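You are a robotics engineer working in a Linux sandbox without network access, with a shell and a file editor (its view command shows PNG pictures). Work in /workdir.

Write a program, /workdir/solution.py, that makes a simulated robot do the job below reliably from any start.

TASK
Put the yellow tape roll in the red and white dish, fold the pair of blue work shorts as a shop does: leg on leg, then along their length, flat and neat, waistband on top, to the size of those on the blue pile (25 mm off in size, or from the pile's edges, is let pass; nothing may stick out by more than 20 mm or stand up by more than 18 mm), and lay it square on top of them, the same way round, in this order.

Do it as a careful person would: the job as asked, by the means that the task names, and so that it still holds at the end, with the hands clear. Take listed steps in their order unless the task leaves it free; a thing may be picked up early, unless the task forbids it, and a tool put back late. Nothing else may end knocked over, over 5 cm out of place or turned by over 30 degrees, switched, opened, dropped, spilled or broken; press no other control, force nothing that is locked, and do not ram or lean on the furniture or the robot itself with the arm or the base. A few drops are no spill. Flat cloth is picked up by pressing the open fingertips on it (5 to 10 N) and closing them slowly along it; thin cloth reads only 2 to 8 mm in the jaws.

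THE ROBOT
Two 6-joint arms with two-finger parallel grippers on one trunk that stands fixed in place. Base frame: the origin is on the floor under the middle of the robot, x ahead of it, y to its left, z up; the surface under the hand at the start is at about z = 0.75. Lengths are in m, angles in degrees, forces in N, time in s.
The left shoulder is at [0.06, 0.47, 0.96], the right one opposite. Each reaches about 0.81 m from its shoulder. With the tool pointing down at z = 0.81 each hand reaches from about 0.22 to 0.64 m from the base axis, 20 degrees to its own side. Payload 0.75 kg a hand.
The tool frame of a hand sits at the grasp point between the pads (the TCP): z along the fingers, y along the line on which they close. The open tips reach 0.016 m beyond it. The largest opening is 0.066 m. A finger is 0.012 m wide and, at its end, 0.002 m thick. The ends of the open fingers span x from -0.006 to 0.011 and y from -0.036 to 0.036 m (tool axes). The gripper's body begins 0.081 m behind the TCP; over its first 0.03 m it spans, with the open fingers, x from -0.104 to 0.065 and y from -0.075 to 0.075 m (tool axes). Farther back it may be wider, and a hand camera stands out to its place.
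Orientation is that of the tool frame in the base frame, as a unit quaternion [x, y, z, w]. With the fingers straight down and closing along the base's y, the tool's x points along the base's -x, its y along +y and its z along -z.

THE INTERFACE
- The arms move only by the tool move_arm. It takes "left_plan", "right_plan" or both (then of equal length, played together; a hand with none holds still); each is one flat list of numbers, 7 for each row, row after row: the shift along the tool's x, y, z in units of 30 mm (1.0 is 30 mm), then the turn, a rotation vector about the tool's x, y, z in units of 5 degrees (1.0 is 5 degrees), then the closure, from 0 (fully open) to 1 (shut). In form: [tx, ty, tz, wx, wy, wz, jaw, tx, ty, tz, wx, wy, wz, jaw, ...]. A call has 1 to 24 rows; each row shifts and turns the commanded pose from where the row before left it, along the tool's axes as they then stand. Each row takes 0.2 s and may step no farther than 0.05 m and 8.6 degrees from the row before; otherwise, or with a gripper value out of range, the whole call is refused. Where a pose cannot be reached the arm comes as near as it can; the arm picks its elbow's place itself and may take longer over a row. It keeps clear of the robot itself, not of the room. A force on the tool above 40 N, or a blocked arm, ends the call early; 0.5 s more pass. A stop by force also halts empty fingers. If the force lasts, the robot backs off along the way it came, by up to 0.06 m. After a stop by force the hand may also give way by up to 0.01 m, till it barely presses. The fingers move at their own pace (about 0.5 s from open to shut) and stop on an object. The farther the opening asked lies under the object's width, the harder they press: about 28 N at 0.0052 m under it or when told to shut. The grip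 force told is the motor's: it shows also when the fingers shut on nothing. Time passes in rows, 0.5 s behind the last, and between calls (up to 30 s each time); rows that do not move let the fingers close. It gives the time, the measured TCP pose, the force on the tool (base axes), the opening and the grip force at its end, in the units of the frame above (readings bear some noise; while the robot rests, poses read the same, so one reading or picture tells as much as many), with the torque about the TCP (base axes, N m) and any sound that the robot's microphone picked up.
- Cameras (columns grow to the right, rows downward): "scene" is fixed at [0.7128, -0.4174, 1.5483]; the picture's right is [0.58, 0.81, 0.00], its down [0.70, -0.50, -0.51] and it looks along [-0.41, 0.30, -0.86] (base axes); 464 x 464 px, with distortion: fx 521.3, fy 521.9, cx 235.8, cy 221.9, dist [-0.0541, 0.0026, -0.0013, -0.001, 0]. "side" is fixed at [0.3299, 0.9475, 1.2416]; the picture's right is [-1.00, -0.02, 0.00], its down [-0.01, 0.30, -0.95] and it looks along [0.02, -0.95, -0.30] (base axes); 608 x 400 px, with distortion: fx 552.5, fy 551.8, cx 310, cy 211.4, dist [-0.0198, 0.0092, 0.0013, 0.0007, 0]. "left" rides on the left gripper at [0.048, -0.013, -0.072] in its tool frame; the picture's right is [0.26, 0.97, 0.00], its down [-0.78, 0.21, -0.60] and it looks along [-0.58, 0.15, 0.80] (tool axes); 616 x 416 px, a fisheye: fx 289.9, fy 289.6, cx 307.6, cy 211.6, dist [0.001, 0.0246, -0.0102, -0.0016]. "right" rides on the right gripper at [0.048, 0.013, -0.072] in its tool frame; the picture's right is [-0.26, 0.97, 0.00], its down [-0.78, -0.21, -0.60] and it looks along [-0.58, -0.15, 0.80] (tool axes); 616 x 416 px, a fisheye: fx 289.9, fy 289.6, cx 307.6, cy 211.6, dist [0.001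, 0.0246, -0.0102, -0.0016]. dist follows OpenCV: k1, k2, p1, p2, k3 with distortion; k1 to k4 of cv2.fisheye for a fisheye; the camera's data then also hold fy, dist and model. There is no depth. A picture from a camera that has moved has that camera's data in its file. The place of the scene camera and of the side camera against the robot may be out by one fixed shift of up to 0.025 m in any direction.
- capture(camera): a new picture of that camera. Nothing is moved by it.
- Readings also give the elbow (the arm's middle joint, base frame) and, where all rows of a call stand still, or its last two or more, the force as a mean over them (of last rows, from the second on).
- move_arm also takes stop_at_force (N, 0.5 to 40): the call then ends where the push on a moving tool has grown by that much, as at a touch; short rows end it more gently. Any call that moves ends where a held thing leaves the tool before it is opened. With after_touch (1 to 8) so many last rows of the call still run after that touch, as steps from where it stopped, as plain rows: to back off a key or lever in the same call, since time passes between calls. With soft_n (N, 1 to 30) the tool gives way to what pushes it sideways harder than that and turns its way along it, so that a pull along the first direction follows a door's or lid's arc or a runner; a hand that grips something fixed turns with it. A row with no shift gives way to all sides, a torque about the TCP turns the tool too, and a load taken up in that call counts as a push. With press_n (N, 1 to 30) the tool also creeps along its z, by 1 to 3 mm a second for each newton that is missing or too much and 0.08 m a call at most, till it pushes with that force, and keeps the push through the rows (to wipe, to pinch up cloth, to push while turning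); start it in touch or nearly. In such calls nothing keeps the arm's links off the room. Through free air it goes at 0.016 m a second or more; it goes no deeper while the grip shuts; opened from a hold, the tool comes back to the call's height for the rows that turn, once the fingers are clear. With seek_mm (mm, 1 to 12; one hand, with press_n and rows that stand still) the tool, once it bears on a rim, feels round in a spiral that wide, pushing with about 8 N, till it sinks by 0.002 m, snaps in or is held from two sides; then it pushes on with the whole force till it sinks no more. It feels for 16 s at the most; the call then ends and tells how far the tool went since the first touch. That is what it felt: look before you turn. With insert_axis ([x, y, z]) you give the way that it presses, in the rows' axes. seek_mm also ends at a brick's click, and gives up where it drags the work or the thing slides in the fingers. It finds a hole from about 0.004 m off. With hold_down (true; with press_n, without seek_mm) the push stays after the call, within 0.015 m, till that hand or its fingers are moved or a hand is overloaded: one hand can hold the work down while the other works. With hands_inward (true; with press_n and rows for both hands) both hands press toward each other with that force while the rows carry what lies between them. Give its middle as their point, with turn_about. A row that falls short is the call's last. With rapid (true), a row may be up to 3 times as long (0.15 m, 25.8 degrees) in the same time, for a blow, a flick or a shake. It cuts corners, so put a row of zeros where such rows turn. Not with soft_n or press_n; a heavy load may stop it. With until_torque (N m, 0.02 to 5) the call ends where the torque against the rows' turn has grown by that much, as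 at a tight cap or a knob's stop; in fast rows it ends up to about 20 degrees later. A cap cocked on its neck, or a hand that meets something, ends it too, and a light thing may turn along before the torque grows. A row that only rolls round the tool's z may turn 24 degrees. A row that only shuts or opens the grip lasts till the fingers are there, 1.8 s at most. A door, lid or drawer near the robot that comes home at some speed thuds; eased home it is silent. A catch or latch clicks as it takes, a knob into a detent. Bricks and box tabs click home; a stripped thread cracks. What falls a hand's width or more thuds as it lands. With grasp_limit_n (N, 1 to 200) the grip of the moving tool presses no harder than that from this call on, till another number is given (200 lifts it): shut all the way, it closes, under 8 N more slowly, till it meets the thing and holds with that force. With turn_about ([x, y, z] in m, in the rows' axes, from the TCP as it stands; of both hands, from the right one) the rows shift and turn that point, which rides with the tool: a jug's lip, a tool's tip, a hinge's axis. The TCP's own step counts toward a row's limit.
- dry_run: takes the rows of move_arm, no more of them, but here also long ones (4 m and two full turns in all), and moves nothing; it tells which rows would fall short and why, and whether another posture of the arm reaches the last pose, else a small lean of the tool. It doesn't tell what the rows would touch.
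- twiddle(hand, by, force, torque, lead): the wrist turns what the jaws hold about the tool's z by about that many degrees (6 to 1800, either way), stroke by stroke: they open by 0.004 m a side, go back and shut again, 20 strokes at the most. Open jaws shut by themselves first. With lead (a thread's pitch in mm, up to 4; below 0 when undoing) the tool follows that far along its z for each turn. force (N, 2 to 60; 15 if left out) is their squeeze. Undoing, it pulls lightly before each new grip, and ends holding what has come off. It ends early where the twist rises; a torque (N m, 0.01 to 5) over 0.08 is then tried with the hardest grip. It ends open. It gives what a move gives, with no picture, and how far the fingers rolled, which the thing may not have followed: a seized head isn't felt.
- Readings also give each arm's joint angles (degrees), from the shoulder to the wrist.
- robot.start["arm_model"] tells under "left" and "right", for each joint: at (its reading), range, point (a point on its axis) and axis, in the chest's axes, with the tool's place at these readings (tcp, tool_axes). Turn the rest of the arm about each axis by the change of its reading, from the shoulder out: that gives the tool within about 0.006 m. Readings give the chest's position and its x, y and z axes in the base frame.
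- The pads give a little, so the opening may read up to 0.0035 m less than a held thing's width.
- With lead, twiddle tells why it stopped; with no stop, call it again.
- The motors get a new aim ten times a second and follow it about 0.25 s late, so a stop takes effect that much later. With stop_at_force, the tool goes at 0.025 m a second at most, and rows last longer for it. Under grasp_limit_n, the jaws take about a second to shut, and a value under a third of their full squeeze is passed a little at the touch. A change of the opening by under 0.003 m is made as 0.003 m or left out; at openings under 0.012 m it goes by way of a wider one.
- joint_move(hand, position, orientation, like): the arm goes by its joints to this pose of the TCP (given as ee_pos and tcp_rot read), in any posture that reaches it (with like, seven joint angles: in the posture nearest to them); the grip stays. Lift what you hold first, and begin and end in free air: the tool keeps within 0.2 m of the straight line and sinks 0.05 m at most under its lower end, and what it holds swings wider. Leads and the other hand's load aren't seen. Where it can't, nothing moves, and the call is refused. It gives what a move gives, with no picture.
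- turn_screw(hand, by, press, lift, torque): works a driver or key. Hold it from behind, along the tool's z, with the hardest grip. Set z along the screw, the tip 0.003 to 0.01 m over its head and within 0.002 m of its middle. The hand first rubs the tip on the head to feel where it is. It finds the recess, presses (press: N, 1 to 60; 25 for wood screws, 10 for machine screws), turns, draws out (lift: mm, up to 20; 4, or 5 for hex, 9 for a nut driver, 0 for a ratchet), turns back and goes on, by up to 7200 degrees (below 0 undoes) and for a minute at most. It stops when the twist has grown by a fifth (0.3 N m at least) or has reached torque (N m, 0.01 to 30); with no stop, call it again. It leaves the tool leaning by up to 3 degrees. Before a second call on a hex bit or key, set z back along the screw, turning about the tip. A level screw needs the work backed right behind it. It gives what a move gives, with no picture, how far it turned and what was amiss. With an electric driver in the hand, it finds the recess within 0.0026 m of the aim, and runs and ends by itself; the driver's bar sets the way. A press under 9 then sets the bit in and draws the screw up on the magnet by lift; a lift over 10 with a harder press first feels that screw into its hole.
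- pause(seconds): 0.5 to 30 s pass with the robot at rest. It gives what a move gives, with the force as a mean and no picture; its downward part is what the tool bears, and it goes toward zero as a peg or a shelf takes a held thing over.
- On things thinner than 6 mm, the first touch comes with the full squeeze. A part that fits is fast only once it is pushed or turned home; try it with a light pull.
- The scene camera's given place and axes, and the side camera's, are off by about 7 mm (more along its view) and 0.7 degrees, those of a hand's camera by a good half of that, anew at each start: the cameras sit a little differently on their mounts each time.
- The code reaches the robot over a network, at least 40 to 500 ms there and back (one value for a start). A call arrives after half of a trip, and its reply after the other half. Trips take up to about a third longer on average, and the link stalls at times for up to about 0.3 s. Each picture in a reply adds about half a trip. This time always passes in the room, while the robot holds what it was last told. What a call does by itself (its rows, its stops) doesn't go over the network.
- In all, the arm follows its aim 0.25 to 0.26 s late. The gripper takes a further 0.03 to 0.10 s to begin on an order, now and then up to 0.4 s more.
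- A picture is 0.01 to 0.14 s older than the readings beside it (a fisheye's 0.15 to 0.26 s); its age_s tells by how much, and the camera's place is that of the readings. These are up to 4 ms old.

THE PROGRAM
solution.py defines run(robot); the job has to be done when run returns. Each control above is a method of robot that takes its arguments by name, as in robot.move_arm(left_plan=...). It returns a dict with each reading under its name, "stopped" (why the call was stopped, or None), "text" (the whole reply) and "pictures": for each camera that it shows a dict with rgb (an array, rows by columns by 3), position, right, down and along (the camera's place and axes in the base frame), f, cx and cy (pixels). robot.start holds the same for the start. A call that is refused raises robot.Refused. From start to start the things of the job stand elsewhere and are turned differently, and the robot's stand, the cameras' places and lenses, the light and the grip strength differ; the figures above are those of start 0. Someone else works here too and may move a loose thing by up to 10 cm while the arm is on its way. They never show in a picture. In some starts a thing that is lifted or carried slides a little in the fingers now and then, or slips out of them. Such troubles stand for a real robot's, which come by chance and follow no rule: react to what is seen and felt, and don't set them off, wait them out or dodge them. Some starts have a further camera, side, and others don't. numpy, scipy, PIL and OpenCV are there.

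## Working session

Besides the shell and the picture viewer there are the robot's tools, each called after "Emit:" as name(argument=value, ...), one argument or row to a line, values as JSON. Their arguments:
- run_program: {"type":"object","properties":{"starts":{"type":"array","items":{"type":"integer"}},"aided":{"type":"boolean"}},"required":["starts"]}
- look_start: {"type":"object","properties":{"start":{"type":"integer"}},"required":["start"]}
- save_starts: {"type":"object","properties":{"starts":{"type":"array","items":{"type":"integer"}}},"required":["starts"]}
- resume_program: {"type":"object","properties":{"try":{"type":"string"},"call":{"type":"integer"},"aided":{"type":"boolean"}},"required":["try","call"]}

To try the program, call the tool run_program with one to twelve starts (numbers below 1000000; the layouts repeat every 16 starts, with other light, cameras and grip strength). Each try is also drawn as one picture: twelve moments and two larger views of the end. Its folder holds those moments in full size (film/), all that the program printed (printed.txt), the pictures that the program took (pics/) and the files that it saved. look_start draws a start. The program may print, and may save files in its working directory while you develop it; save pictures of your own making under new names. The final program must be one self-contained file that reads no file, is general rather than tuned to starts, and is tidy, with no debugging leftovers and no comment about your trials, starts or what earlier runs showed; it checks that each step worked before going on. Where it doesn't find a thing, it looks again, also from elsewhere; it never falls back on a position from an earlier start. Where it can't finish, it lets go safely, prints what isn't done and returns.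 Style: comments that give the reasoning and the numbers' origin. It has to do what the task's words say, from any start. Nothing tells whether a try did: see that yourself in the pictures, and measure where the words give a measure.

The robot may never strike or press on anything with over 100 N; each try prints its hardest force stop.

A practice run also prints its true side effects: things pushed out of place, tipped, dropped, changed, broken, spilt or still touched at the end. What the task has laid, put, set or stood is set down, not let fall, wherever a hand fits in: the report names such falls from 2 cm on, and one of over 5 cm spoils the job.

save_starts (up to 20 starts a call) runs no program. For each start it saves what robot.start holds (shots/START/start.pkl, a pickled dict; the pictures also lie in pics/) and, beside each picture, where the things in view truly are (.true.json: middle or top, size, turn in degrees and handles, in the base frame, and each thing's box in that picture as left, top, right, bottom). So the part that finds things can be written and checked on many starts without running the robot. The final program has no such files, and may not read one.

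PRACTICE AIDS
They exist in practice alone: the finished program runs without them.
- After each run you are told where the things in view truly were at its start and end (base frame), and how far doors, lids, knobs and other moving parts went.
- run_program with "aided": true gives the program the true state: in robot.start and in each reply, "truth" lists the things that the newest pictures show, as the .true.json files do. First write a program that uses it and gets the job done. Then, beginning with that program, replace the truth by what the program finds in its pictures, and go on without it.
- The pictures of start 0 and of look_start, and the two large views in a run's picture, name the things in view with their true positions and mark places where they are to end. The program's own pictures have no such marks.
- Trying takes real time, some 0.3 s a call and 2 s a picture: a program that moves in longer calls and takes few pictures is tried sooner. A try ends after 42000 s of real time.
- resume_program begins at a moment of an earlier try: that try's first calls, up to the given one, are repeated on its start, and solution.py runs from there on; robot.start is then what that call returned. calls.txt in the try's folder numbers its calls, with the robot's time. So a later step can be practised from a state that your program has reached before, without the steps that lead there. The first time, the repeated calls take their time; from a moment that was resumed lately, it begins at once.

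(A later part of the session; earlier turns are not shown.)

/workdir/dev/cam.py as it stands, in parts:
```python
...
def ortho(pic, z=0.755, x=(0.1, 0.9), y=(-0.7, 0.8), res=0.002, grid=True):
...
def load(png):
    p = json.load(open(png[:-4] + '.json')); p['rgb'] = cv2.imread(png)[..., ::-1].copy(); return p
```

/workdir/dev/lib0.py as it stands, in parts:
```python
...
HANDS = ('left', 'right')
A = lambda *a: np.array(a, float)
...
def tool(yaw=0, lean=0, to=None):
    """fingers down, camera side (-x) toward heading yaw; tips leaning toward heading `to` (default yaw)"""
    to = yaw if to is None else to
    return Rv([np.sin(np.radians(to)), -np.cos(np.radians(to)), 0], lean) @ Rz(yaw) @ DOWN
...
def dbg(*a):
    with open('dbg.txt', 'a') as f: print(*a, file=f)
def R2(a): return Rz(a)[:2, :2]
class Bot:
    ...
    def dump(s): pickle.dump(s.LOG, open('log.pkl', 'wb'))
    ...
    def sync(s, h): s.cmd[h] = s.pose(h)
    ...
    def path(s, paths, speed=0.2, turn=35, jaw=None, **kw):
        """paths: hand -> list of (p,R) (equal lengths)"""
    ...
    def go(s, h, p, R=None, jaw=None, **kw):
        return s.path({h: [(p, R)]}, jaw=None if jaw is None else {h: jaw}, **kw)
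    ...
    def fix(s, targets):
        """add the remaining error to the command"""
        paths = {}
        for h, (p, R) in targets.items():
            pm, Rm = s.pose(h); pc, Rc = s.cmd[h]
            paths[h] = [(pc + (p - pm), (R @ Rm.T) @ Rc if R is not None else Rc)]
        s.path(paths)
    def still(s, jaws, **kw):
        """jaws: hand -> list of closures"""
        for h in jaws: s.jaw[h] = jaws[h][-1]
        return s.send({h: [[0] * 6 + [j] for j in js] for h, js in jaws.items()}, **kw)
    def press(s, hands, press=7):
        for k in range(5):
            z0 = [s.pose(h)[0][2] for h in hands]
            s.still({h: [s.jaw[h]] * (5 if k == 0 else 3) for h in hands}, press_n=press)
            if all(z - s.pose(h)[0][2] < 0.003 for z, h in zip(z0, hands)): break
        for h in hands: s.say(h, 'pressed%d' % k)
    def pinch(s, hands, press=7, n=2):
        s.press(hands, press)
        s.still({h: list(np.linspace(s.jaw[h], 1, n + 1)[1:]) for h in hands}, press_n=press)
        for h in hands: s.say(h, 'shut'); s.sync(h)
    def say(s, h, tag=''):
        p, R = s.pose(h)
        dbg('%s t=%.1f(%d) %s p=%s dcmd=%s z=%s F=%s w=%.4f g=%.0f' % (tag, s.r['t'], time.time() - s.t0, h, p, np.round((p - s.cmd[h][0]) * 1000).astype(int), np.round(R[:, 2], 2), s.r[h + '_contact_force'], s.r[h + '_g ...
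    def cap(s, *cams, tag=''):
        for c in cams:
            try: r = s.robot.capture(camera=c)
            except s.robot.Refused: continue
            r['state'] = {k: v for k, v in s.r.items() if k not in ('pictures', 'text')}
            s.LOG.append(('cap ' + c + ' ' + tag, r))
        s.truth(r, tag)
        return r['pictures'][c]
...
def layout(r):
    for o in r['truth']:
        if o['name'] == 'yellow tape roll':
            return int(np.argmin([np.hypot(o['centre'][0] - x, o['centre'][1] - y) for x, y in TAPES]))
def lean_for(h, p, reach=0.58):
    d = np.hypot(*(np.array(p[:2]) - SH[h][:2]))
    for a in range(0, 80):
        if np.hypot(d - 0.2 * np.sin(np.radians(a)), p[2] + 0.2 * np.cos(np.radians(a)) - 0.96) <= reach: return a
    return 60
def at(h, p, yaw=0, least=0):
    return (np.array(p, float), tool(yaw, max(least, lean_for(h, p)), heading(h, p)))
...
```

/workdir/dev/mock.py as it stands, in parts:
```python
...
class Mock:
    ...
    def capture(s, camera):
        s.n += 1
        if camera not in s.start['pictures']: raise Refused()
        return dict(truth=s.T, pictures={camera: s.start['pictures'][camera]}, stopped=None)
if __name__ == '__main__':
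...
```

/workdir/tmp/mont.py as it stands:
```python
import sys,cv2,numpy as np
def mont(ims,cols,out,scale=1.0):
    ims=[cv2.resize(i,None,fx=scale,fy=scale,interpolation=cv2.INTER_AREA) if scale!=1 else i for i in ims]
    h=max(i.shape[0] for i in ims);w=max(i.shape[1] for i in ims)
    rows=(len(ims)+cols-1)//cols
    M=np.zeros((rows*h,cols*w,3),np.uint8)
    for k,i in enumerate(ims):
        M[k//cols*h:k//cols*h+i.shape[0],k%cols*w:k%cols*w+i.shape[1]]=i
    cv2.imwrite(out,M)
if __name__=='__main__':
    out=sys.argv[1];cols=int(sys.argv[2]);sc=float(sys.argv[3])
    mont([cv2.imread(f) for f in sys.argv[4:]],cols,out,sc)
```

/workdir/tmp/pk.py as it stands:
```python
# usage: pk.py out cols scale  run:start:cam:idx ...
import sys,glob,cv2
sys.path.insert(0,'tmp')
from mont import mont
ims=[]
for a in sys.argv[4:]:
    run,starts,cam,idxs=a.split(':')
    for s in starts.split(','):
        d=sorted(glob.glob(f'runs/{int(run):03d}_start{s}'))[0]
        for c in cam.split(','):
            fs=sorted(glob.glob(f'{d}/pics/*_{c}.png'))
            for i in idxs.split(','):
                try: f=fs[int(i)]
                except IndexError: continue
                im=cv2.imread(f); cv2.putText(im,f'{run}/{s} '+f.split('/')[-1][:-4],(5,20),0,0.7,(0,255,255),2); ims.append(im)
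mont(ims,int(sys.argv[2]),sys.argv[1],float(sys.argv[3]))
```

View /workdir/tmp/a.png

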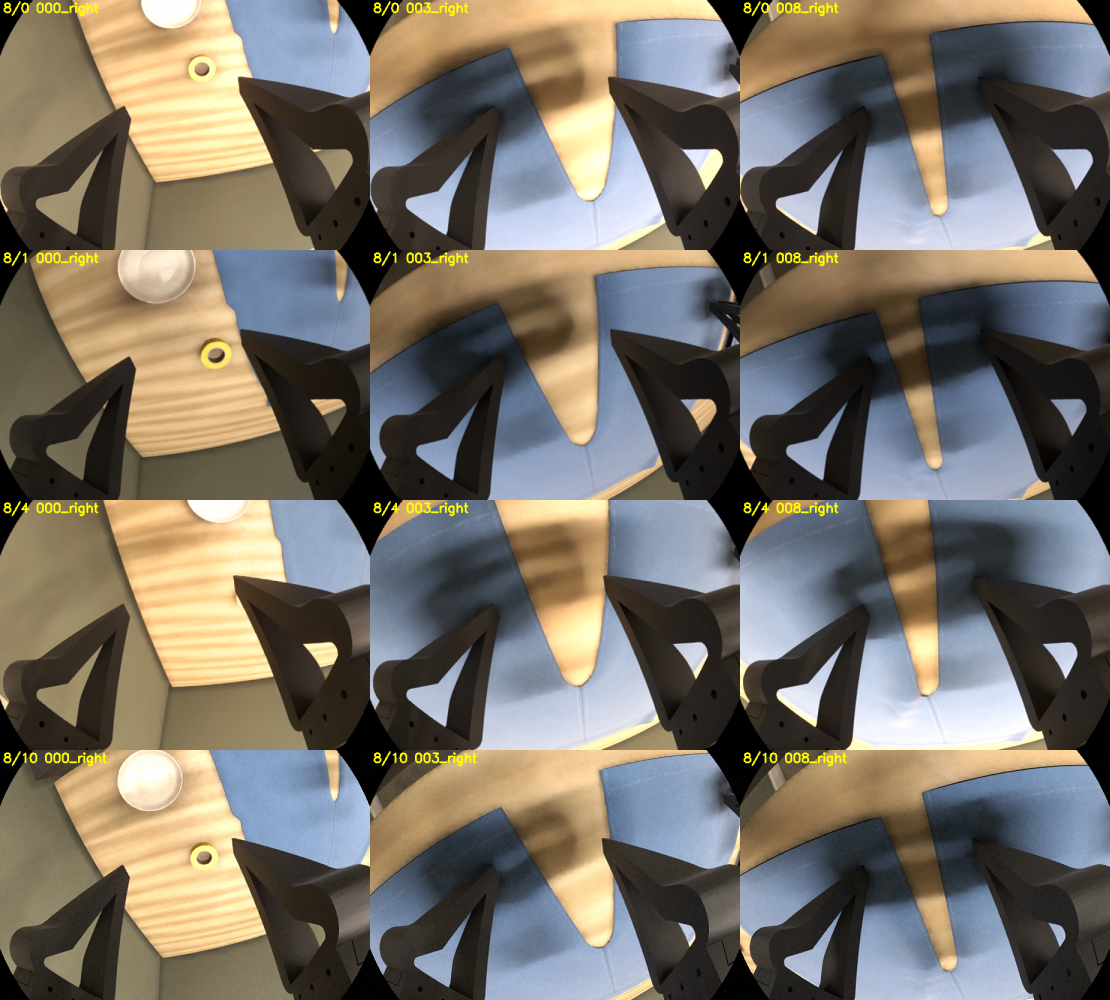

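View /workdir/runs/008_start10/film.png

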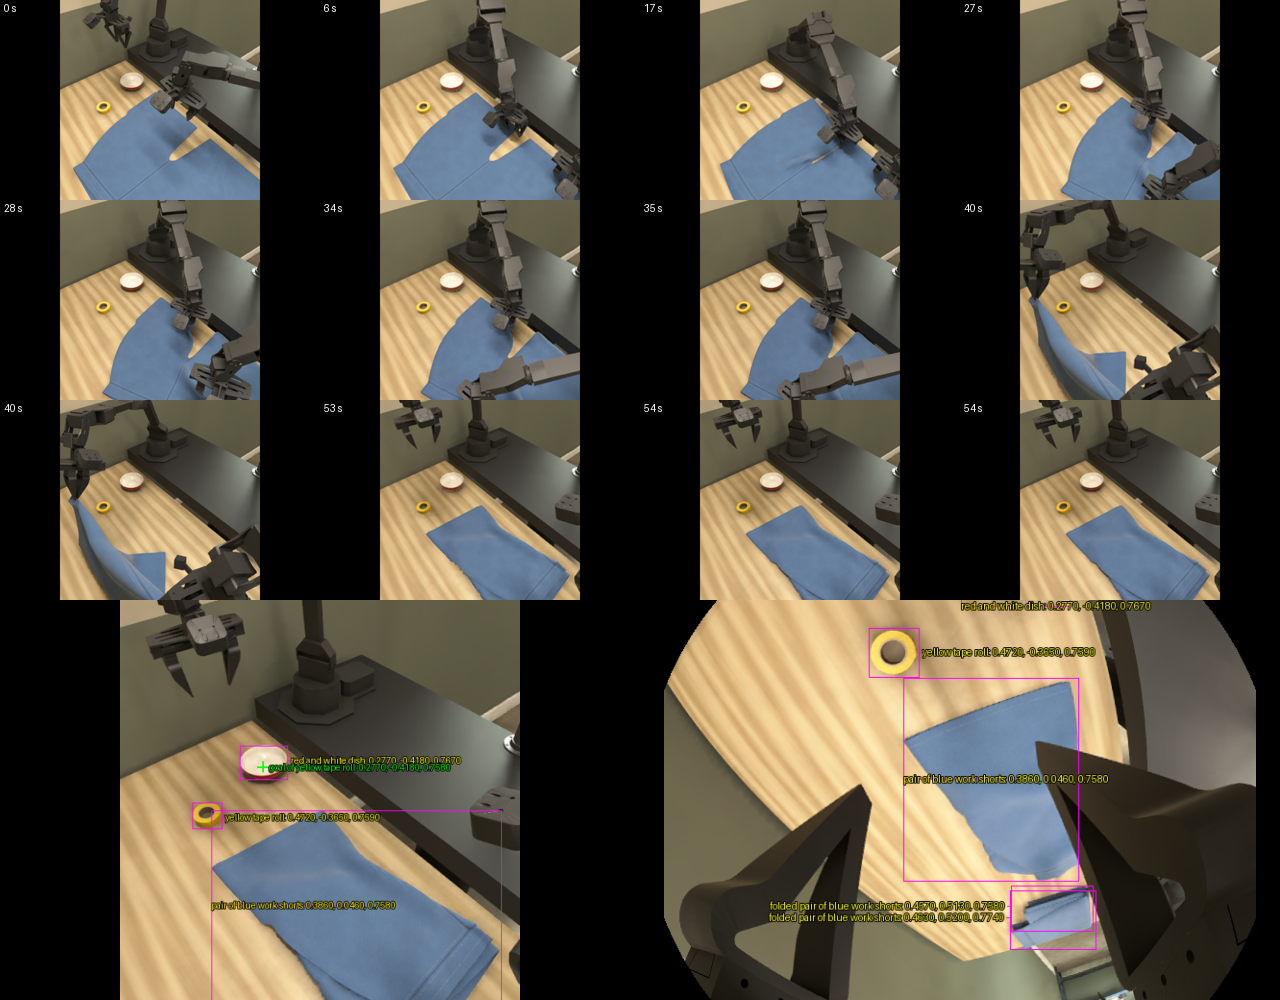

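```bash
cd /workdir; for k in 0 1 2 3 4 5 6 7 8 9 10 11; do grep "^shut" runs/008_start$k/dbg.txt | head -1 | cut -c1-150; done; python tmp/pk.py tmp/a.png 4 0.55 8:0,1,2,3,4,5,6,7,8,9,10,11:right:3
```

```text
shut t=16.0(527) right p=[0.2599 0.0451 0.771 ] dcmd=[ 6  2 -3] z=[ 0.01  0.01 -1.  ] F=[-1.3, -6.9, 9.3] w=0.0000 g=21
shut t=20.7(703) right p=[0.2609 0.0457 0.7645] dcmd=[ 7  2 -6] z=[ 0.01  0.01 -1.  ] F=[-0.9, -6.2, 11.2] w=0.0018 g=1
shut t=16.6(593) right p=[0.2602 0.0456 0.7672] dcmd=[ 5  3 -4] z=[ 0.01  0.02 -1.  ] F=[1.7, -1.7, 10.7] w=0.0037 g=4
shut t=13.0(473) right p=[0.2572 0.0443 0.7736] dcmd=[3 3 2] z=[ 0.    0.02 -1.  ] F=[-4.1, -9.6, 9.3] w=0.0000 g=25
shut t=12.8(426) right p=[0.292  0.0444 0.7689] dcmd=[ 3  3 -4] z=[ 0.01  0.02 -1.  ] F=[-2.6, -2.3, 11.2] w=0.0000 g=20
shut t=13.4(452) right p=[0.2932 0.0456 0.7697] dcmd=[ 4  4 -1] z=[ 0.    0.02 -1.  ] F=[1.1, 2.4, 11.3] w=0.0000 g=25
shut t=12.4(444) right p=[0.2973 0.0438 0.7658] dcmd=[ 8  2 -4] z=[ 0.01  0.01 -1.  ] F=[-4.8, -13.0, 9.4] w=0.0000 g=23
shut t=16.8(566) right p=[0.2616 0.0559 0.768 ] dcmd=[ 7  3 -6] z=[ 0.01  0.02 -1.  ] F=[-1.9, -7.0, 9.5] w=0.0000 g=17
shut t=13.2(466) right p=[0.2605 0.0382 0.7683] dcmd=[ 8  1 -3] z=[ 0.01  0.01 -1.  ] F=[-0.2, -3.1, 7.8] w=0.0000 g=26
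shut t=15.8(617) right p=[0.3456 0.0304 0.7684] dcmd=[ 4  5 -2] z=[ 0.01  0.01 -1.  ] F=[-2.9, -6.3, 10.5] w=0.0017 g=2
shut t=16.7(596) right p=[0.2614 0.0458 0.7673] dcmd=[ 7  4 -5] z=[ 0.01  0.01 -1.  ] F=[1.0, -3.6, 10.5] w=0.0051 g=4
shut t=17.1(612) right p=[0.3459 0.038  0.7677] dcmd=[ 8  2 -2] z=[ 0.01  0.   -1.  ] F=[-6.7, -14.1, 10.1] w=0.0042 g=4
```

View /workdir/tmp/a.png

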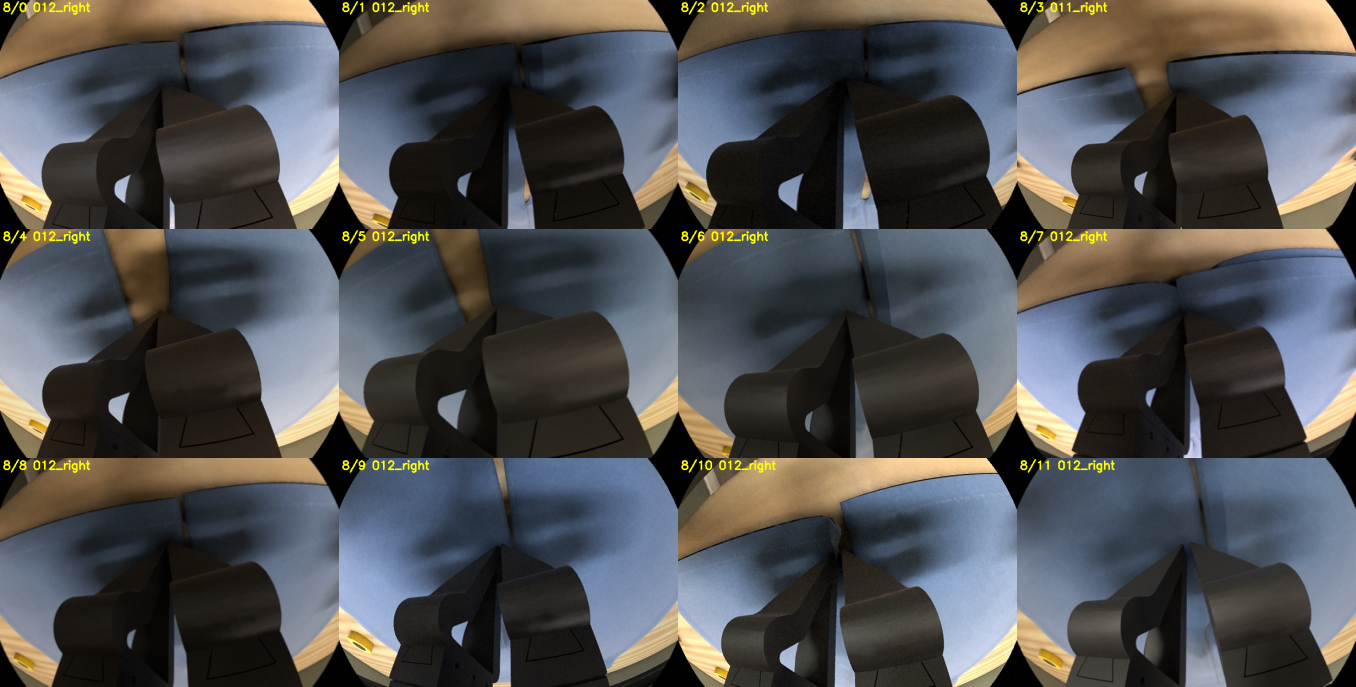

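```bash
cd /workdir
python - <<'EOF'
import sys,glob; sys.path.insert(0,'dev'); sys.path.insert(0,'tmp')
from cam import *; from mont import mont
ims=[]
for r,c in (('008_start10','scene'),('008_start10','left'),('007_start0','scene'),('007_start3','scene')):
    f=sorted(glob.glob(f'runs/{r}/pics/*_{c}.png'))[-1]
    ims.append(ortho(load(f),x=(0.1,0.75),y=(-0.45,0.4),res=0.0013))
mont(ims,2,'tmp/a.png')
EOF
```

```text
(no output)
```

View /workdir/tmp/a.png

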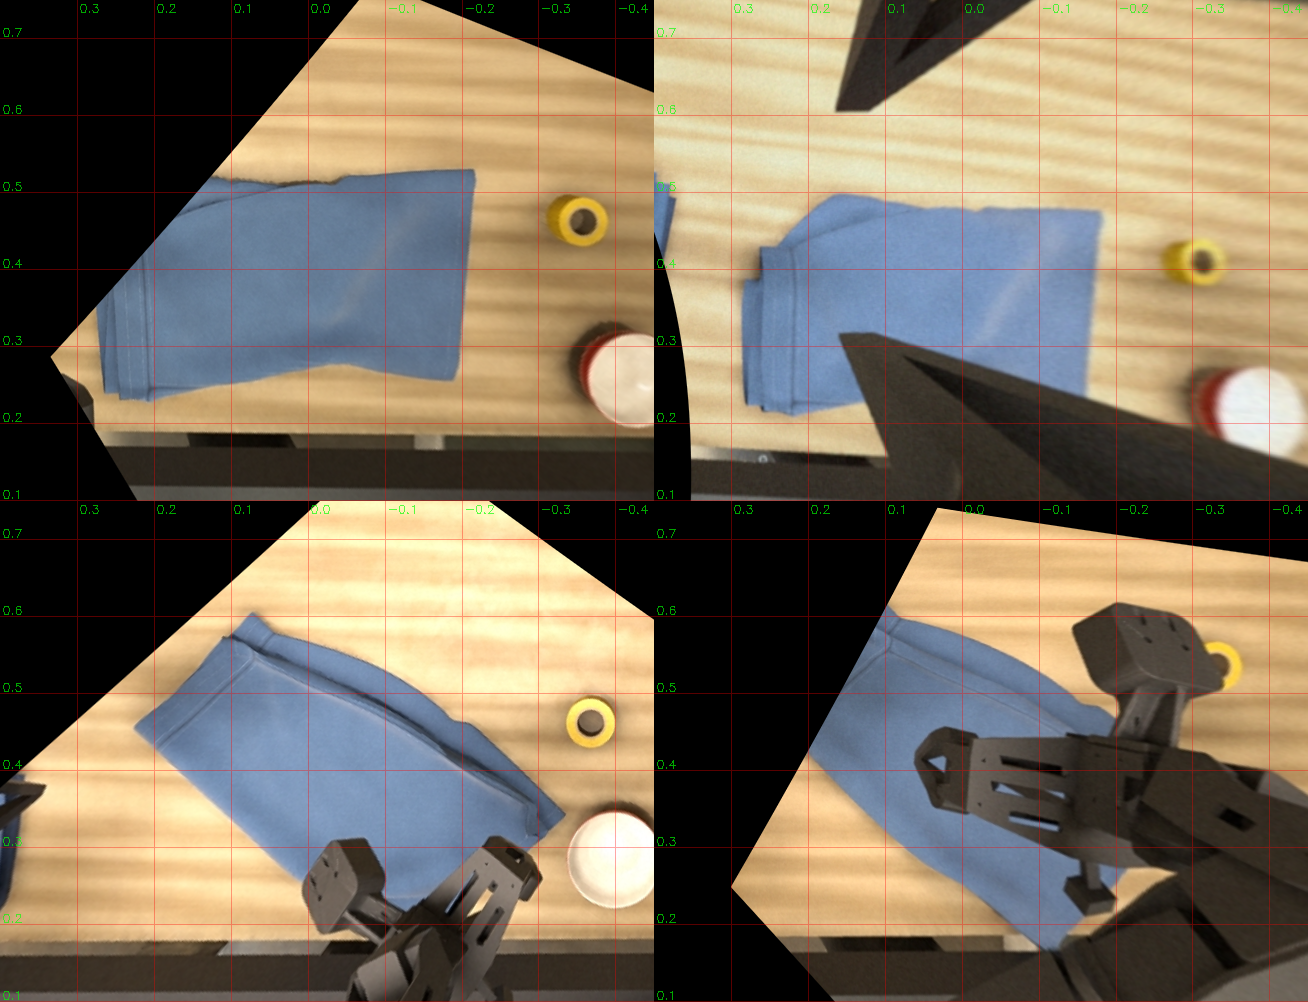

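```bash
cd /workdir; python tmp/pk.py tmp/a.png 3 0.75 7:0,4:left:2,4,-1 7:0,4:right:3,5,-1
```

```text
(no output)
```

View /workdir/tmp/a.png

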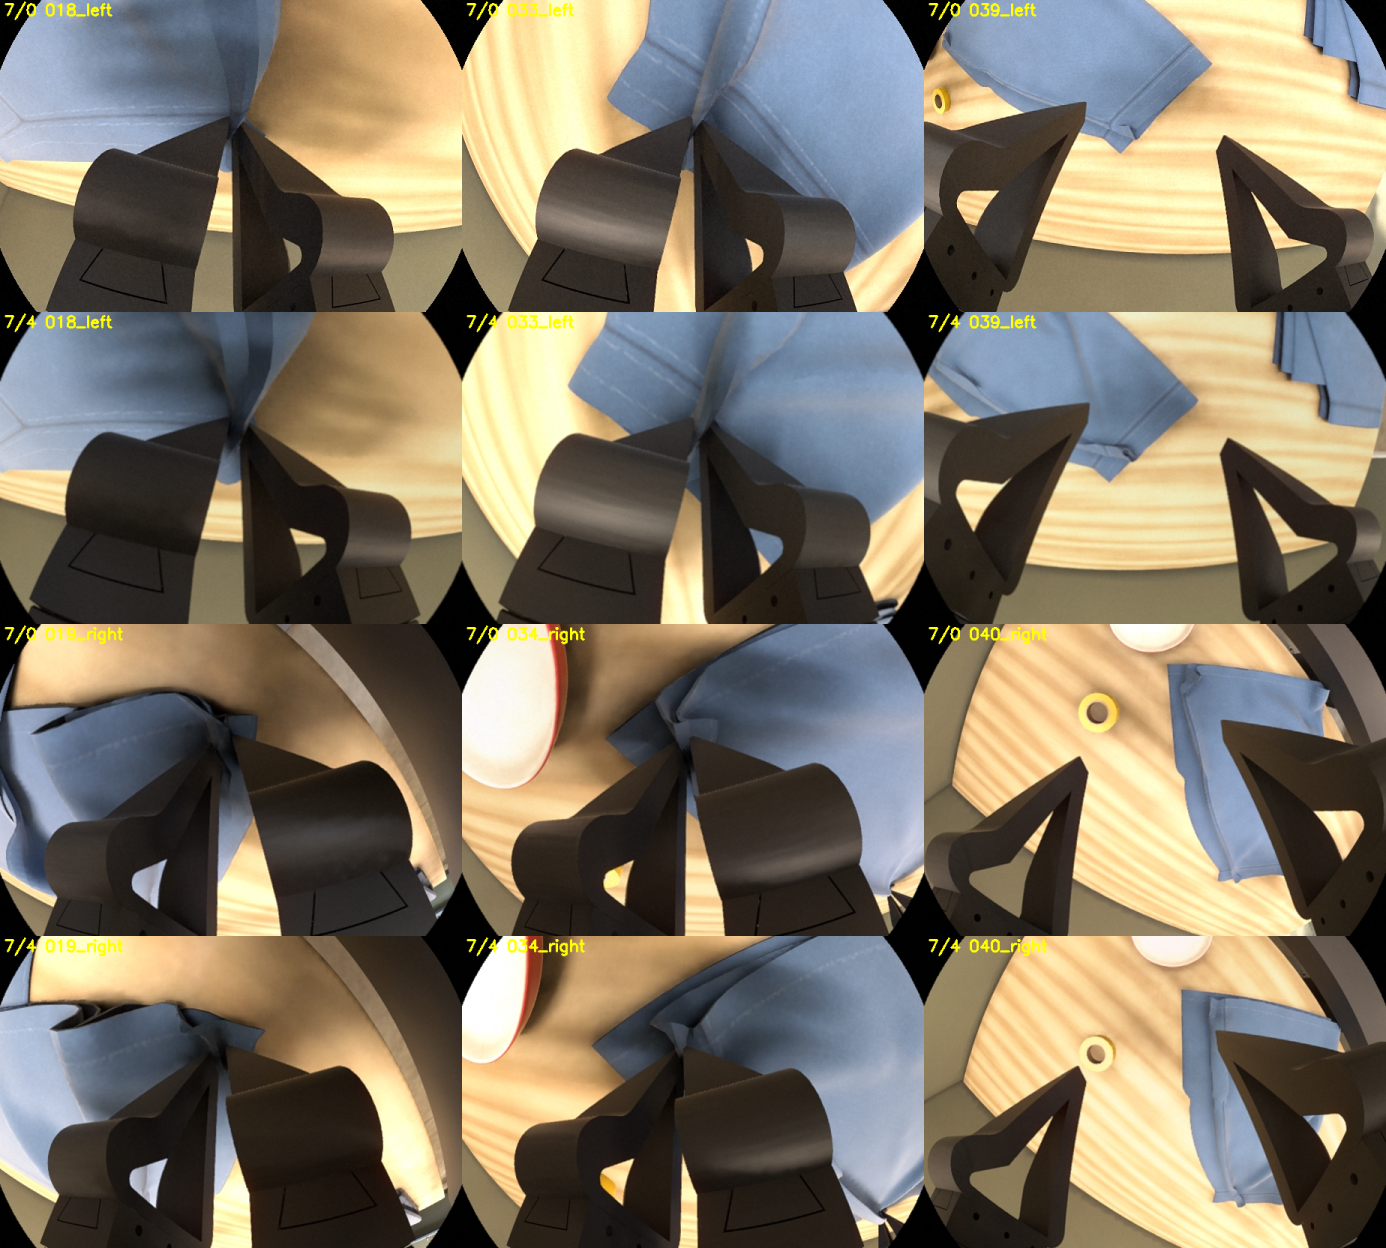

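```bash
cd /workdir; cat > dev/f3.py <<'EOF'
def U(a): return A(np.cos(np.radians(a)), np.sin(np.radians(a)))
def P3(xy, z): return A(xy[0], xy[1], z)
def lower_frame(b):
    c = np.array(b.T['own_corners']); H, W = c[1, :2], c[2, :2]
    phi = np.degrees(np.arctan2(*(W - H)[::-1]) - np.arctan2(0.119, 0.48))
    O = (H + W) / 2 - R2(phi) @ A(0.24, -0.2575)
    return O, phi
def vedge(u): return np.interp(u, [0, .16, .22, .28, .34, .40, .44, .48], [.317, .30, .283, .268, .247, .217, .196, .196])
def scoop(b, e, a, theta, press=2, out=0.015, depth=0.03):
    R = tool(a + 90, theta, a); s = 1 if (R @ A(0, 1, 0))[2] < 0 else -1
    tip = R @ A(0, s * 0.034, 0.016)
    p = P3(np.array(e) - out * U(a), 0.75) - tip
    b.path({'left': [(p + [0, 0, 0.08], R), (p + [0, 0, 0.015], R)]}, jaw={'left': 0}, speed=0.24, turn=42)
    b.fix({'left': (p + [0, 0, 0.012], R)})
    b.path({'left': [(b.cmd['left'][0] - [0, 0, 0.03], None)]}, stop_at_force=press + 2, speed=0.03)
    b.say('left', 'scoop touch'); b.cap('left', tag='scoop touch')
    b.path({'left': [(b.cmd['left'][0] + P3((out + depth) * U(a), -0.001 * press), None)]}, speed=0.05)
    b.say('left', 'scoop in'); b.cap('left', tag='scoop in')
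    # shut about the lower finger
    q = b.cmd['left'][0]
    for f in (0.33, 0.66, 1.0): b.path({'left': [(q + f * (R @ A(0, s * 0.031, 0)) + [0, 0, 0.003], None)]}, jaw={'left': f})
    b.path({'left': [(b.cmd['left'][0] + [0, 0, 0.05], None)]})
    b.say('left', 'scoop up'); b.cap('left', tag='scoop up')
    b.path({'left': [(b.cmd['left'][0] - [0, 0, 0.035], None)]}); b.still({'left': [0.3]})
    b.path({'left': [(b.cmd['left'][0] + P3(-0.04 * U(a), 0.01), None), (b.cmd['left'][0] + P3(-0.05 * U(a), 0.1), None)]})
def fold1(b, W1=(0.38, 0.31), opening=0.036, hyaw=50, edge=0.005, speed=0.14, yend=0.06, zrel=0.785, over=0.0, pull=138):
    jaw = 1 - opening / 0.066
    b.path({'left': [at('left', [0.272, 0.265, 0.85], -90), at('left', [0.272, 0.265, 0.766], -90)], 'right': [at('right', [0.3, -0.3, 0.95], 30)] * 2}, jaw={'left': 0.2, 'right': jaw})
    b.press(['left'], 4)
    b.path({'left': [at('left', [0.275, 0.16, 0.766], -80), at('left', [0.29, yend, 0.766], -68)]}, press_n=4, speed=0.1)
    b.sync('left')
    b.path({'left': [at('left', [0.30, yend + 0.01, 0.88], -68), at('left', [0.5, 0.2, 0.9], -24)]}, jaw={'left': 0.2})
    b.cap('scene', 'right', tag='slid')
    c = np.array(b.T['own_corners'])
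    ins = opening / 2 + edge
    gh = c[0, :2] + R2(25) @ (ins * U(-65) + A(0.012, 0))
    gw = c[3, :2] + ins * U(246) + A(-0.012, 0)
    Rw = tool(-24, lean_for('left', [*gw, 0.765], 0.585)); Rh = tool(hyaw, 1.15 * lean_for('right', [*gh, 0.765], 0.59))
    b.path({'left': [(A(*gw, 0.83), Rw), (A(*gw, 0.775), Rw)], 'right': [(A(*gh, 0.87), Rh), (A(*gh, 0.775), Rh)]}, jaw={'left': jaw})
    b.fix({'left': (A(*gw, 0.772), Rw), 'right': (A(*gh, 0.772), Rh)})
    b.cap('left', 'right', tag='above')
    b.pinch(HANDS)
    b.cap('left', 'right', tag='pinched')
    m = opening + edge
    loc = {'right': A(0.012 + m * 0.42, 0.317 - m * 0.91), 'left': A(0.468 - m * 0.41, 0.196 - m * 0.91)}
    def flap(h, O, phi, al, k=1.0, z0=0.77):
        u, v = loc[h]
        return A(*(O + R2(phi) @ A(u, k * v * np.cos(np.radians(al)))), z0 + k * v * np.sin(np.radians(al)))
    # tow the middle of the waistband along a straight line; the lower half follows as a trailer does
    W0 = A(0.703, 0.02); W1 = np.array(W1); d = W1 - W0; hd = np.degrees(np.arctan2(d[1], d[0]))
    paths = {'left': [at('left', [*gw, 0.80], -24)], 'right': [at('right', [*gh, 0.86], hyaw)]}
    for f in (0.1, 0.25, 0.5, 0.75, 1.0):
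        phi = hd - 29 - 2 * np.degrees(np.arctan(np.tan(np.radians(hd - 29) / 2) * np.exp(-f * np.linalg.norm(d) / 0.38)))
        W = W0 + f * d; O = W - 0.48 * U(phi)
        pl = flap('left', O, phi, 30)
        paths['left'].append(at('left', pl, -24 + phi * 1.2))
        pr = flap('right', O, phi, 60 + 25 * f, 0.95)
        paths['right'].append(at('right', pr, hyaw + 15 * f))
    b.path(paths, speed=speed)
    for h in HANDS: b.say(h, 'pivoted')
    b.cap('scene', 'side', tag='pivoted')
    dbg('planned', O, phi); O, phi = lower_frame(b); dbg('frame', O, phi)
    paths = {h: [] for h in HANDS}
    for al, k in ((95, 0.9), (130, 0.88), (160, 0.93)):
        f = al / 180
        paths['left'].append(at('left', flap('left', O, phi, al, k), phi + 24 * (2 * f - 1)))
        paths['right'].append(at('right', flap('right', O, phi, al, k), phi - (hyaw - 25) * (2 * f - 1)))
    b.path(paths, speed=speed)
    b.cap('scene', 'left', 'right', tag='over')
    O, phi = lower_frame(b); dbg('frame', O, phi)
    out = P3(U(phi - 90), 0)
    T = {'left': at('left', flap('left', O, phi, 180, 1, zrel) + over * out, phi + 24), 'right': at('right', flap('right', O, phi, 180, 1, zrel) + over * out, phi - (hyaw - 25))}
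    b.path({h: [T[h]] for h in HANDS}, speed=speed); b.fix(T)
    for h in HANDS: b.say(h, 'down')
    b.cap('left', 'right', tag='down')
    b.still({h: [0.0] for h in HANDS})
    b.cap('left', 'right', tag='opened')
    b.path({'left': [(b.cmd['left'][0] + 0.085 * P3(U(phi - 90 + 15), 0), None)], 'right': [(b.cmd['right'][0] + 0.085 * P3(U(phi - 90 - 15), 0), None)]}, speed=0.08)
    for h in HANDS: b.say(h, 'swept')
    b.cap('left', 'right', tag='swept')
    b.path({h: [(b.cmd[h][0] + [0, 0, 0.07], None)] for h in HANDS})
    look(b, 'fold1')
def look(b, tag):
    b.path({'left': [(A(0.36, 0.27, 1.0), tool(-80, 10))], 'right': [(A(0.36, -0.33, 1.0), tool(70, 10))]}, speed=0.24, turn=42, jaw={'left': 0, 'right': 0})
    b.cap('left', 'right', 'scene', tag=tag)
def sweeps(b, kind, z=0.783):
    O, phi = lower_frame(b)
    pt = lambda u, v, z: P3(O + R2(phi) @ A(u, -v), z)
    if kind == 'prongs':
        for (ul, ur) in ((0.38, 0.10), (0.43, 0.19), (0.29, 0.04)):
            us = {'left': ul, 'right': ur}; yaw = {'left': phi - 90, 'right': phi - 90}
            T = {h: at(h, pt(us[h], vedge(us[h]) - 0.11, z), yaw[h]) for h in HANDS}
            b.path({h: [(T[h][0] + [0, 0, 0.05], T[h][1]), T[h]] for h in HANDS}, speed=0.24, turn=42, jaw={h: 0.2 for h in HANDS}); b.fix(T)
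            d = P3(0.13 * U(phi - 90), 0)
            b.path({h: [(b.cmd[h][0] + d, None)] for h in HANDS}, speed=0.1)
            for h in HANDS: b.say(h, 'swept')
            b.path({h: [(b.cmd[h][0] + [0, 0, 0.05], None)] for h in HANDS})
    elif kind == 'pinned':
        for h, g, u, up in (('right', 'left', 0.08, 0.3), ('right', 'left', 0.2, 0.36), ('left', 'right', 0.31, 0.14), ('left', 'right', 0.42, 0.22)):
            T = {h: at(h, pt(u, vedge(u) - 0.11, 0.78), phi - 90), g: at(g, pt(up, 0.05, 0.78), phi - 90)}
            b.path({k: [(T[k][0] + [0, 0, 0.06], T[k][1]), T[k]] for k in HANDS}, speed=0.24, turn=42, jaw={k: 0.3 for k in HANDS})
            b.press([g], 10)
            b.path({h: [(b.cmd[h][0] + P3(0.13 * U(phi - 90), 0), None)]}, speed=0.08, press_n=2)
            b.say(h, 'swept')
            for k in HANDS: b.sync(k)
            b.path({k: [(b.cmd[k][0] + [0, 0, 0.06], None)] for k in HANDS})
    elif kind == 'plough':
        for h, us in (('right', (0.0, 0.1, 0.2, 0.27)), ('left', (0.47, 0.4, 0.33, 0.22))):
            T = at(h, pt(us[0], vedge(us[0]) - 0.085, z), phi - 90)
            b.path({h: [(T[0] + [0, 0, 0.05], T[1]), T]}, speed=0.24, turn=42, jaw={h: 1}); b.fix({h: T})
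            off = b.cmd[h][0] - T[0]
            b.path({h: [(pt(u, vedge(u) - i, z) + off, None) for u, i in zip(us[1:], (0.05, 0.025, 0.0))]}, speed=0.1)
            b.say(h, 'swept')
            b.path({h: [(pt(us[0], 0.2, 0.9), None)]})
    look(b, 'swept ' + kind)
EOF
cat > dev/e6.py <<'EOF'
def run(robot):
    b = Bot(robot); k = layout(robot.start)
    try:
        if k in (0, 5, 7):
            th = {0: 30, 5: 45, 7: 55}[k]
            b.go('right', [0.3, -0.3, 1.0], speed=0.24)
            scoop(b, (0.60, 0.243), -95, th)
            b.cap('scene')
            c = np.array(b.T['own_corners'])
            scoop(b, c[3, :2] + [-0.02, 0], -70, th, press=5)
            p = at('right', [0.45, -0.05, 0.775], 40)
            b.path({'right': [(p[0] + [0, 0, 0.08], p[1]), p]}); b.press(['right'], 8)
            scoop(b, (0.56, 0.262), -95, th, press=3)
            return
        V = {1: (dict(), 'prongs', 0.783), 2: (dict(zrel=0.779), 'prongs', 0.779), 3: (dict(zrel=0.79), 'pinned', 0), 4: (dict(zrel=0.779, over=0.015), 'plough', 0.781),
             6: (dict(edge=-0.008, opening=0.042, zrel=0.782), 'pinned', 0), 8: (dict(edge=-0.015, opening=0.052, zrel=0.782), 'prongs', 0.786),
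             9: (dict(hyaw=85, W1=(0.42, 0.33), zrel=0.782), 'plough', 0.785), 10: (dict(W1=(0.33, 0.32), zrel=0.775), 'prongs', 0.776), 11: (dict(opening=0.05, zrel=0.782), 'pinned', 0)}
        fold1(b, **V[k][0]); sweeps(b, *V[k][1:])
    finally:
        b.dump()
EOF
cat dev/lib0.py dev/f3.py dev/e6.py > solution.py
python - <<'EOF'
s=open('dev/mock.py').read()
s=s.replace("        return dict(truth=s.T, pictures","        if os.environ.get('HOOK'): exec(open(os.environ['HOOK']).read(), {'s': s, 'np': np})\n        return dict(truth=s.T, pictures")
open('dev/mock.py','w').write(s)
open('tmp/hook1.py','w').write('''
o=[o for o in s.T if o['name']=='pair of blue work shorts'][0]
if s.k not in (0,5,7):
    if s.r['t']>5: o['own_corners'][0]=[0.215,0.111,0.76]
    if s.r['t']>18: o['own_corners'][1]=[0.464,-0.26,0.75]; o['own_corners'][2]=[0.558,0.227,0.75]
''')
EOF
HOOK=/workdir/tmp/hook1.py python dev/mock.py 0 1 2 3 4 5 6 7 8 9 10 11
```

```text
0 47s; 1 63s; 2 64s; 3 75s; 4 64s; 5 47s; 6 75s; 7 47s; 8 64s; 9 64s; 10 64s; 11 75s; 
scoop:128 left reach starts [0] e.g. 0.618
scoop:129 left reach starts [0] e.g. 0.614
scoop:130 left reach starts [0] e.g. 0.614
scoop:132 left reach starts [0, 5, 7] e.g. 0.642
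scoop:136 left reach starts [0, 5, 7] e.g. 0.626
scoop:137 left reach starts [0, 5] e.g. 0.625
scoop:139 left reach starts [0, 5] e.g. 0.625
scoop:140 left reach starts [0] e.g. 0.613
fold1:154 right reach starts [1, 2, 3, 4, 6, 9, 10] e.g. 0.599
fold1:193 left reach starts [1, 2, 3, 4, 6, 8, 9, 10] e.g. 0.598
fold1:196 left reach starts [1, 2, 3, 4, 6, 8, 9, 10] e.g. 0.605
sweeps:210 left reach starts [1, 2, 8, 10] e.g. 0.672
sweeps:212 left reach starts [1, 2, 8, 10] e.g. 0.676
sweeps:210 right reach starts [1, 2, 8, 10] e.g. 0.615
sweeps:212 right reach starts [1, 2, 8, 10] e.g. 0.619
look:199 left reach starts [1, 2, 4, 6, 8, 10] e.g. 0.648
sweeps:218 right reach starts [3, 6, 11] e.g. 0.623
sweeps:221 right reach starts [3, 6, 11] e.g. 0.628
sweeps:216 right reach starts [3, 6, 11] e.g. 0.601
sweeps:216 hands starts [3, 6, 11] e.g. 0.042
sweeps:217 hands starts [3, 6, 11] e.g. 0.042
sweeps:218 left reach starts [3, 6, 11] e.g. 0.66
sweeps:221 left reach starts [3, 6, 11] e.g. 0.664
sweeps:216 left reach starts [3, 6, 11] e.g. 0.624
sweeps:227 right reach starts [4, 9] e.g. 0.673
sweeps:229 right reach starts [4, 9] e.g. 0.639
sweeps:227 left reach starts [4, 9] e.g. 0.695
sweeps:229 left reach starts [4, 9] e.g. 0.674
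scoop:136 left table starts [5, 7] e.g. [0.558 0.241 0.745]
scoop:139 left table starts [5, 7] e.g. [0.558 0.241 0.76 ]
scoop:130 left table starts [7] e.g. [0.561 0.271 0.769]
scoop:132 left table starts [7] e.g. [0.557 0.226 0.766]
scoop:137 left table starts [7] e.g. [0.558 0.243 0.769]
scoop:140 left table starts [7] e.g. [0.562 0.283 0.769]
```

```bash
cd /workdir; python - <<'EOF'
s=open('dev/f3.py').read()
s=s.replace("""    q = b.cmd['left'][0]
    for f in (0.33, 0.66, 1.0): b.path({'left': [(q + f * (R @ A(0, s * 0.031, 0)) + [0, 0, 0.003], None)]}, jaw={'left': f})
""","    b.still({'left': [1.0]})\n")
s=s.replace("""    b.path({'left': [(b.cmd['left'][0] + 0.085 * P3(U(phi - 90 + 15), 0), None)], 'right': [(b.cmd['right'][0] + 0.085 * P3(U(phi - 90 - 15), 0), None)]}, speed=0.08)""",
"""    b.path({'left': [at('left', b.cmd['left'][0] + 0.085 * P3(U(phi - 90 + 15), 0), phi + 24)], 'right': [at('right', b.cmd['right'][0] + 0.085 * P3(U(phi - 90 - 15), 0), phi - (hyaw - 25))]}, speed=0.08)""")
s=s.replace("b.path({h: [(b.cmd[h][0] + [0, 0, 0.07], None)] for h in HANDS})","b.path({h: [(b.cmd[h][0] + [-0.02, 0, 0.07], None)] for h in HANDS})")
s=s.replace("b.path({h: [(b.cmd[h][0] + d, None)] for h in HANDS}, speed=0.1)","b.path({h: [at(h, b.cmd[h][0] + d * f, yaw[h]) for f in (0.5, 1)] for h in HANDS}, speed=0.1)")
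s=s.replace("b.path({h: [(b.cmd[h][0] + [0, 0, 0.05], None)] for h in HANDS})","b.path({h: [(b.cmd[h][0] + [-0.02, 0, 0.05], None)] for h in HANDS})")
s=s.replace("((0.38, 0.10), (0.43, 0.19), (0.29, 0.04))","((0.37, 0.12), (0.44, 0.19), (0.31, 0.04))").replace("d = P3(0.13 * U(phi - 90), 0)","d = P3(0.115 * U(phi - 90), 0)")
s=s.replace("b.path({h: [(b.cmd[h][0] + P3(0.13 * U(phi - 90), 0), None)]}, speed=0.08, press_n=2)","b.path({h: [at(h, b.cmd[h][0] + P3(0.115 * U(phi - 90), 0), phi - 90)]}, speed=0.08, press_n=2)")
s=s.replace("b.path({k: [(b.cmd[k][0] + [0, 0, 0.06], None)] for k in HANDS})","b.path({k: [(b.cmd[k][0] + [-0.015, 0, 0.06], None)] for k in HANDS})")
s=s.replace("(('right', 'left', 0.08, 0.3), ('right', 'left', 0.2, 0.36), ('left', 'right', 0.31, 0.14), ('left', 'right', 0.42, 0.22))","(('right', 'left', 0.06, 0.27), ('right', 'left', 0.17, 0.36), ('left', 'right', 0.33, 0.12), ('left', 'right', 0.42, 0.2))")
s=s.replace("b.path({h: [(pt(u, vedge(u) - i, z) + off, None) for u, i in zip(us[1:], (0.05, 0.025, 0.0))]}, speed=0.1)","b.path({h: [at(h, pt(u, vedge(u) - i, z) + off, phi - 90) for u, i in zip(us[1:], (0.05, 0.025, 0.0))]}, speed=0.1)")
s=s.replace("b.path({h: [(pt(us[0], 0.2, 0.9), None)]})","b.path({h: [at(h, pt(us[-1], 0.24, 0.84), phi - 90), at(h, pt(us[0], 0.15, 0.9), phi - 90)]})")
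s=s.replace("(0.0, 0.1, 0.2, 0.27)","(0.0, 0.08, 0.16, 0.23)").replace("(0.47, 0.4, 0.33, 0.22)","(0.47, 0.41, 0.35, 0.28)")
open('dev/f3.py','w').write(s)
s=open('dev/e6.py').read()
s=s.replace("scoop(b, (0.60, 0.243), -95, th)","scoop(b, (0.585, 0.24), -75, th)").replace("c[3, :2] + [-0.02, 0], -70","c[3, :2] + [-0.03, 0], -50").replace("(0.56, 0.262), -95","(0.56, 0.262), -75")
open('dev/e6.py','w').write(s)
EOF
cat dev/lib0.py dev/f3.py dev/e6.py > solution.py;HOOK=/workdir/tmp/hook1.py python dev/mock.py 0 1 2 3 4 5 6 7 8 9 10 11
```

```text
0 42s; 1 63s; 2 63s; 3 74s; 4 64s; 5 41s; 6 74s; 7 42s; 8 63s; 9 63s; 10 64s; 11 74s; 
scoop:132 left reach starts [0] e.g. 0.621
scoop:135 left reach starts [0] e.g. 0.621
scoop:136 left reach starts [0] e.g. 0.621
scoop:138 left reach starts [0] e.g. 0.621
scoop:139 left reach starts [0] e.g. 0.603
fold1:153 right reach starts [1, 2, 3, 4, 6, 9, 10] e.g. 0.599
scoop:130 left table starts [7] e.g. [0.558 0.27  0.769]
scoop:132 left table starts [7] e.g. [0.569 0.227 0.766]
scoop:135 left table starts [7] e.g. [0.569 0.227 0.766]
scoop:138 left table starts [7] e.g. [0.695 0.186 0.779]
```

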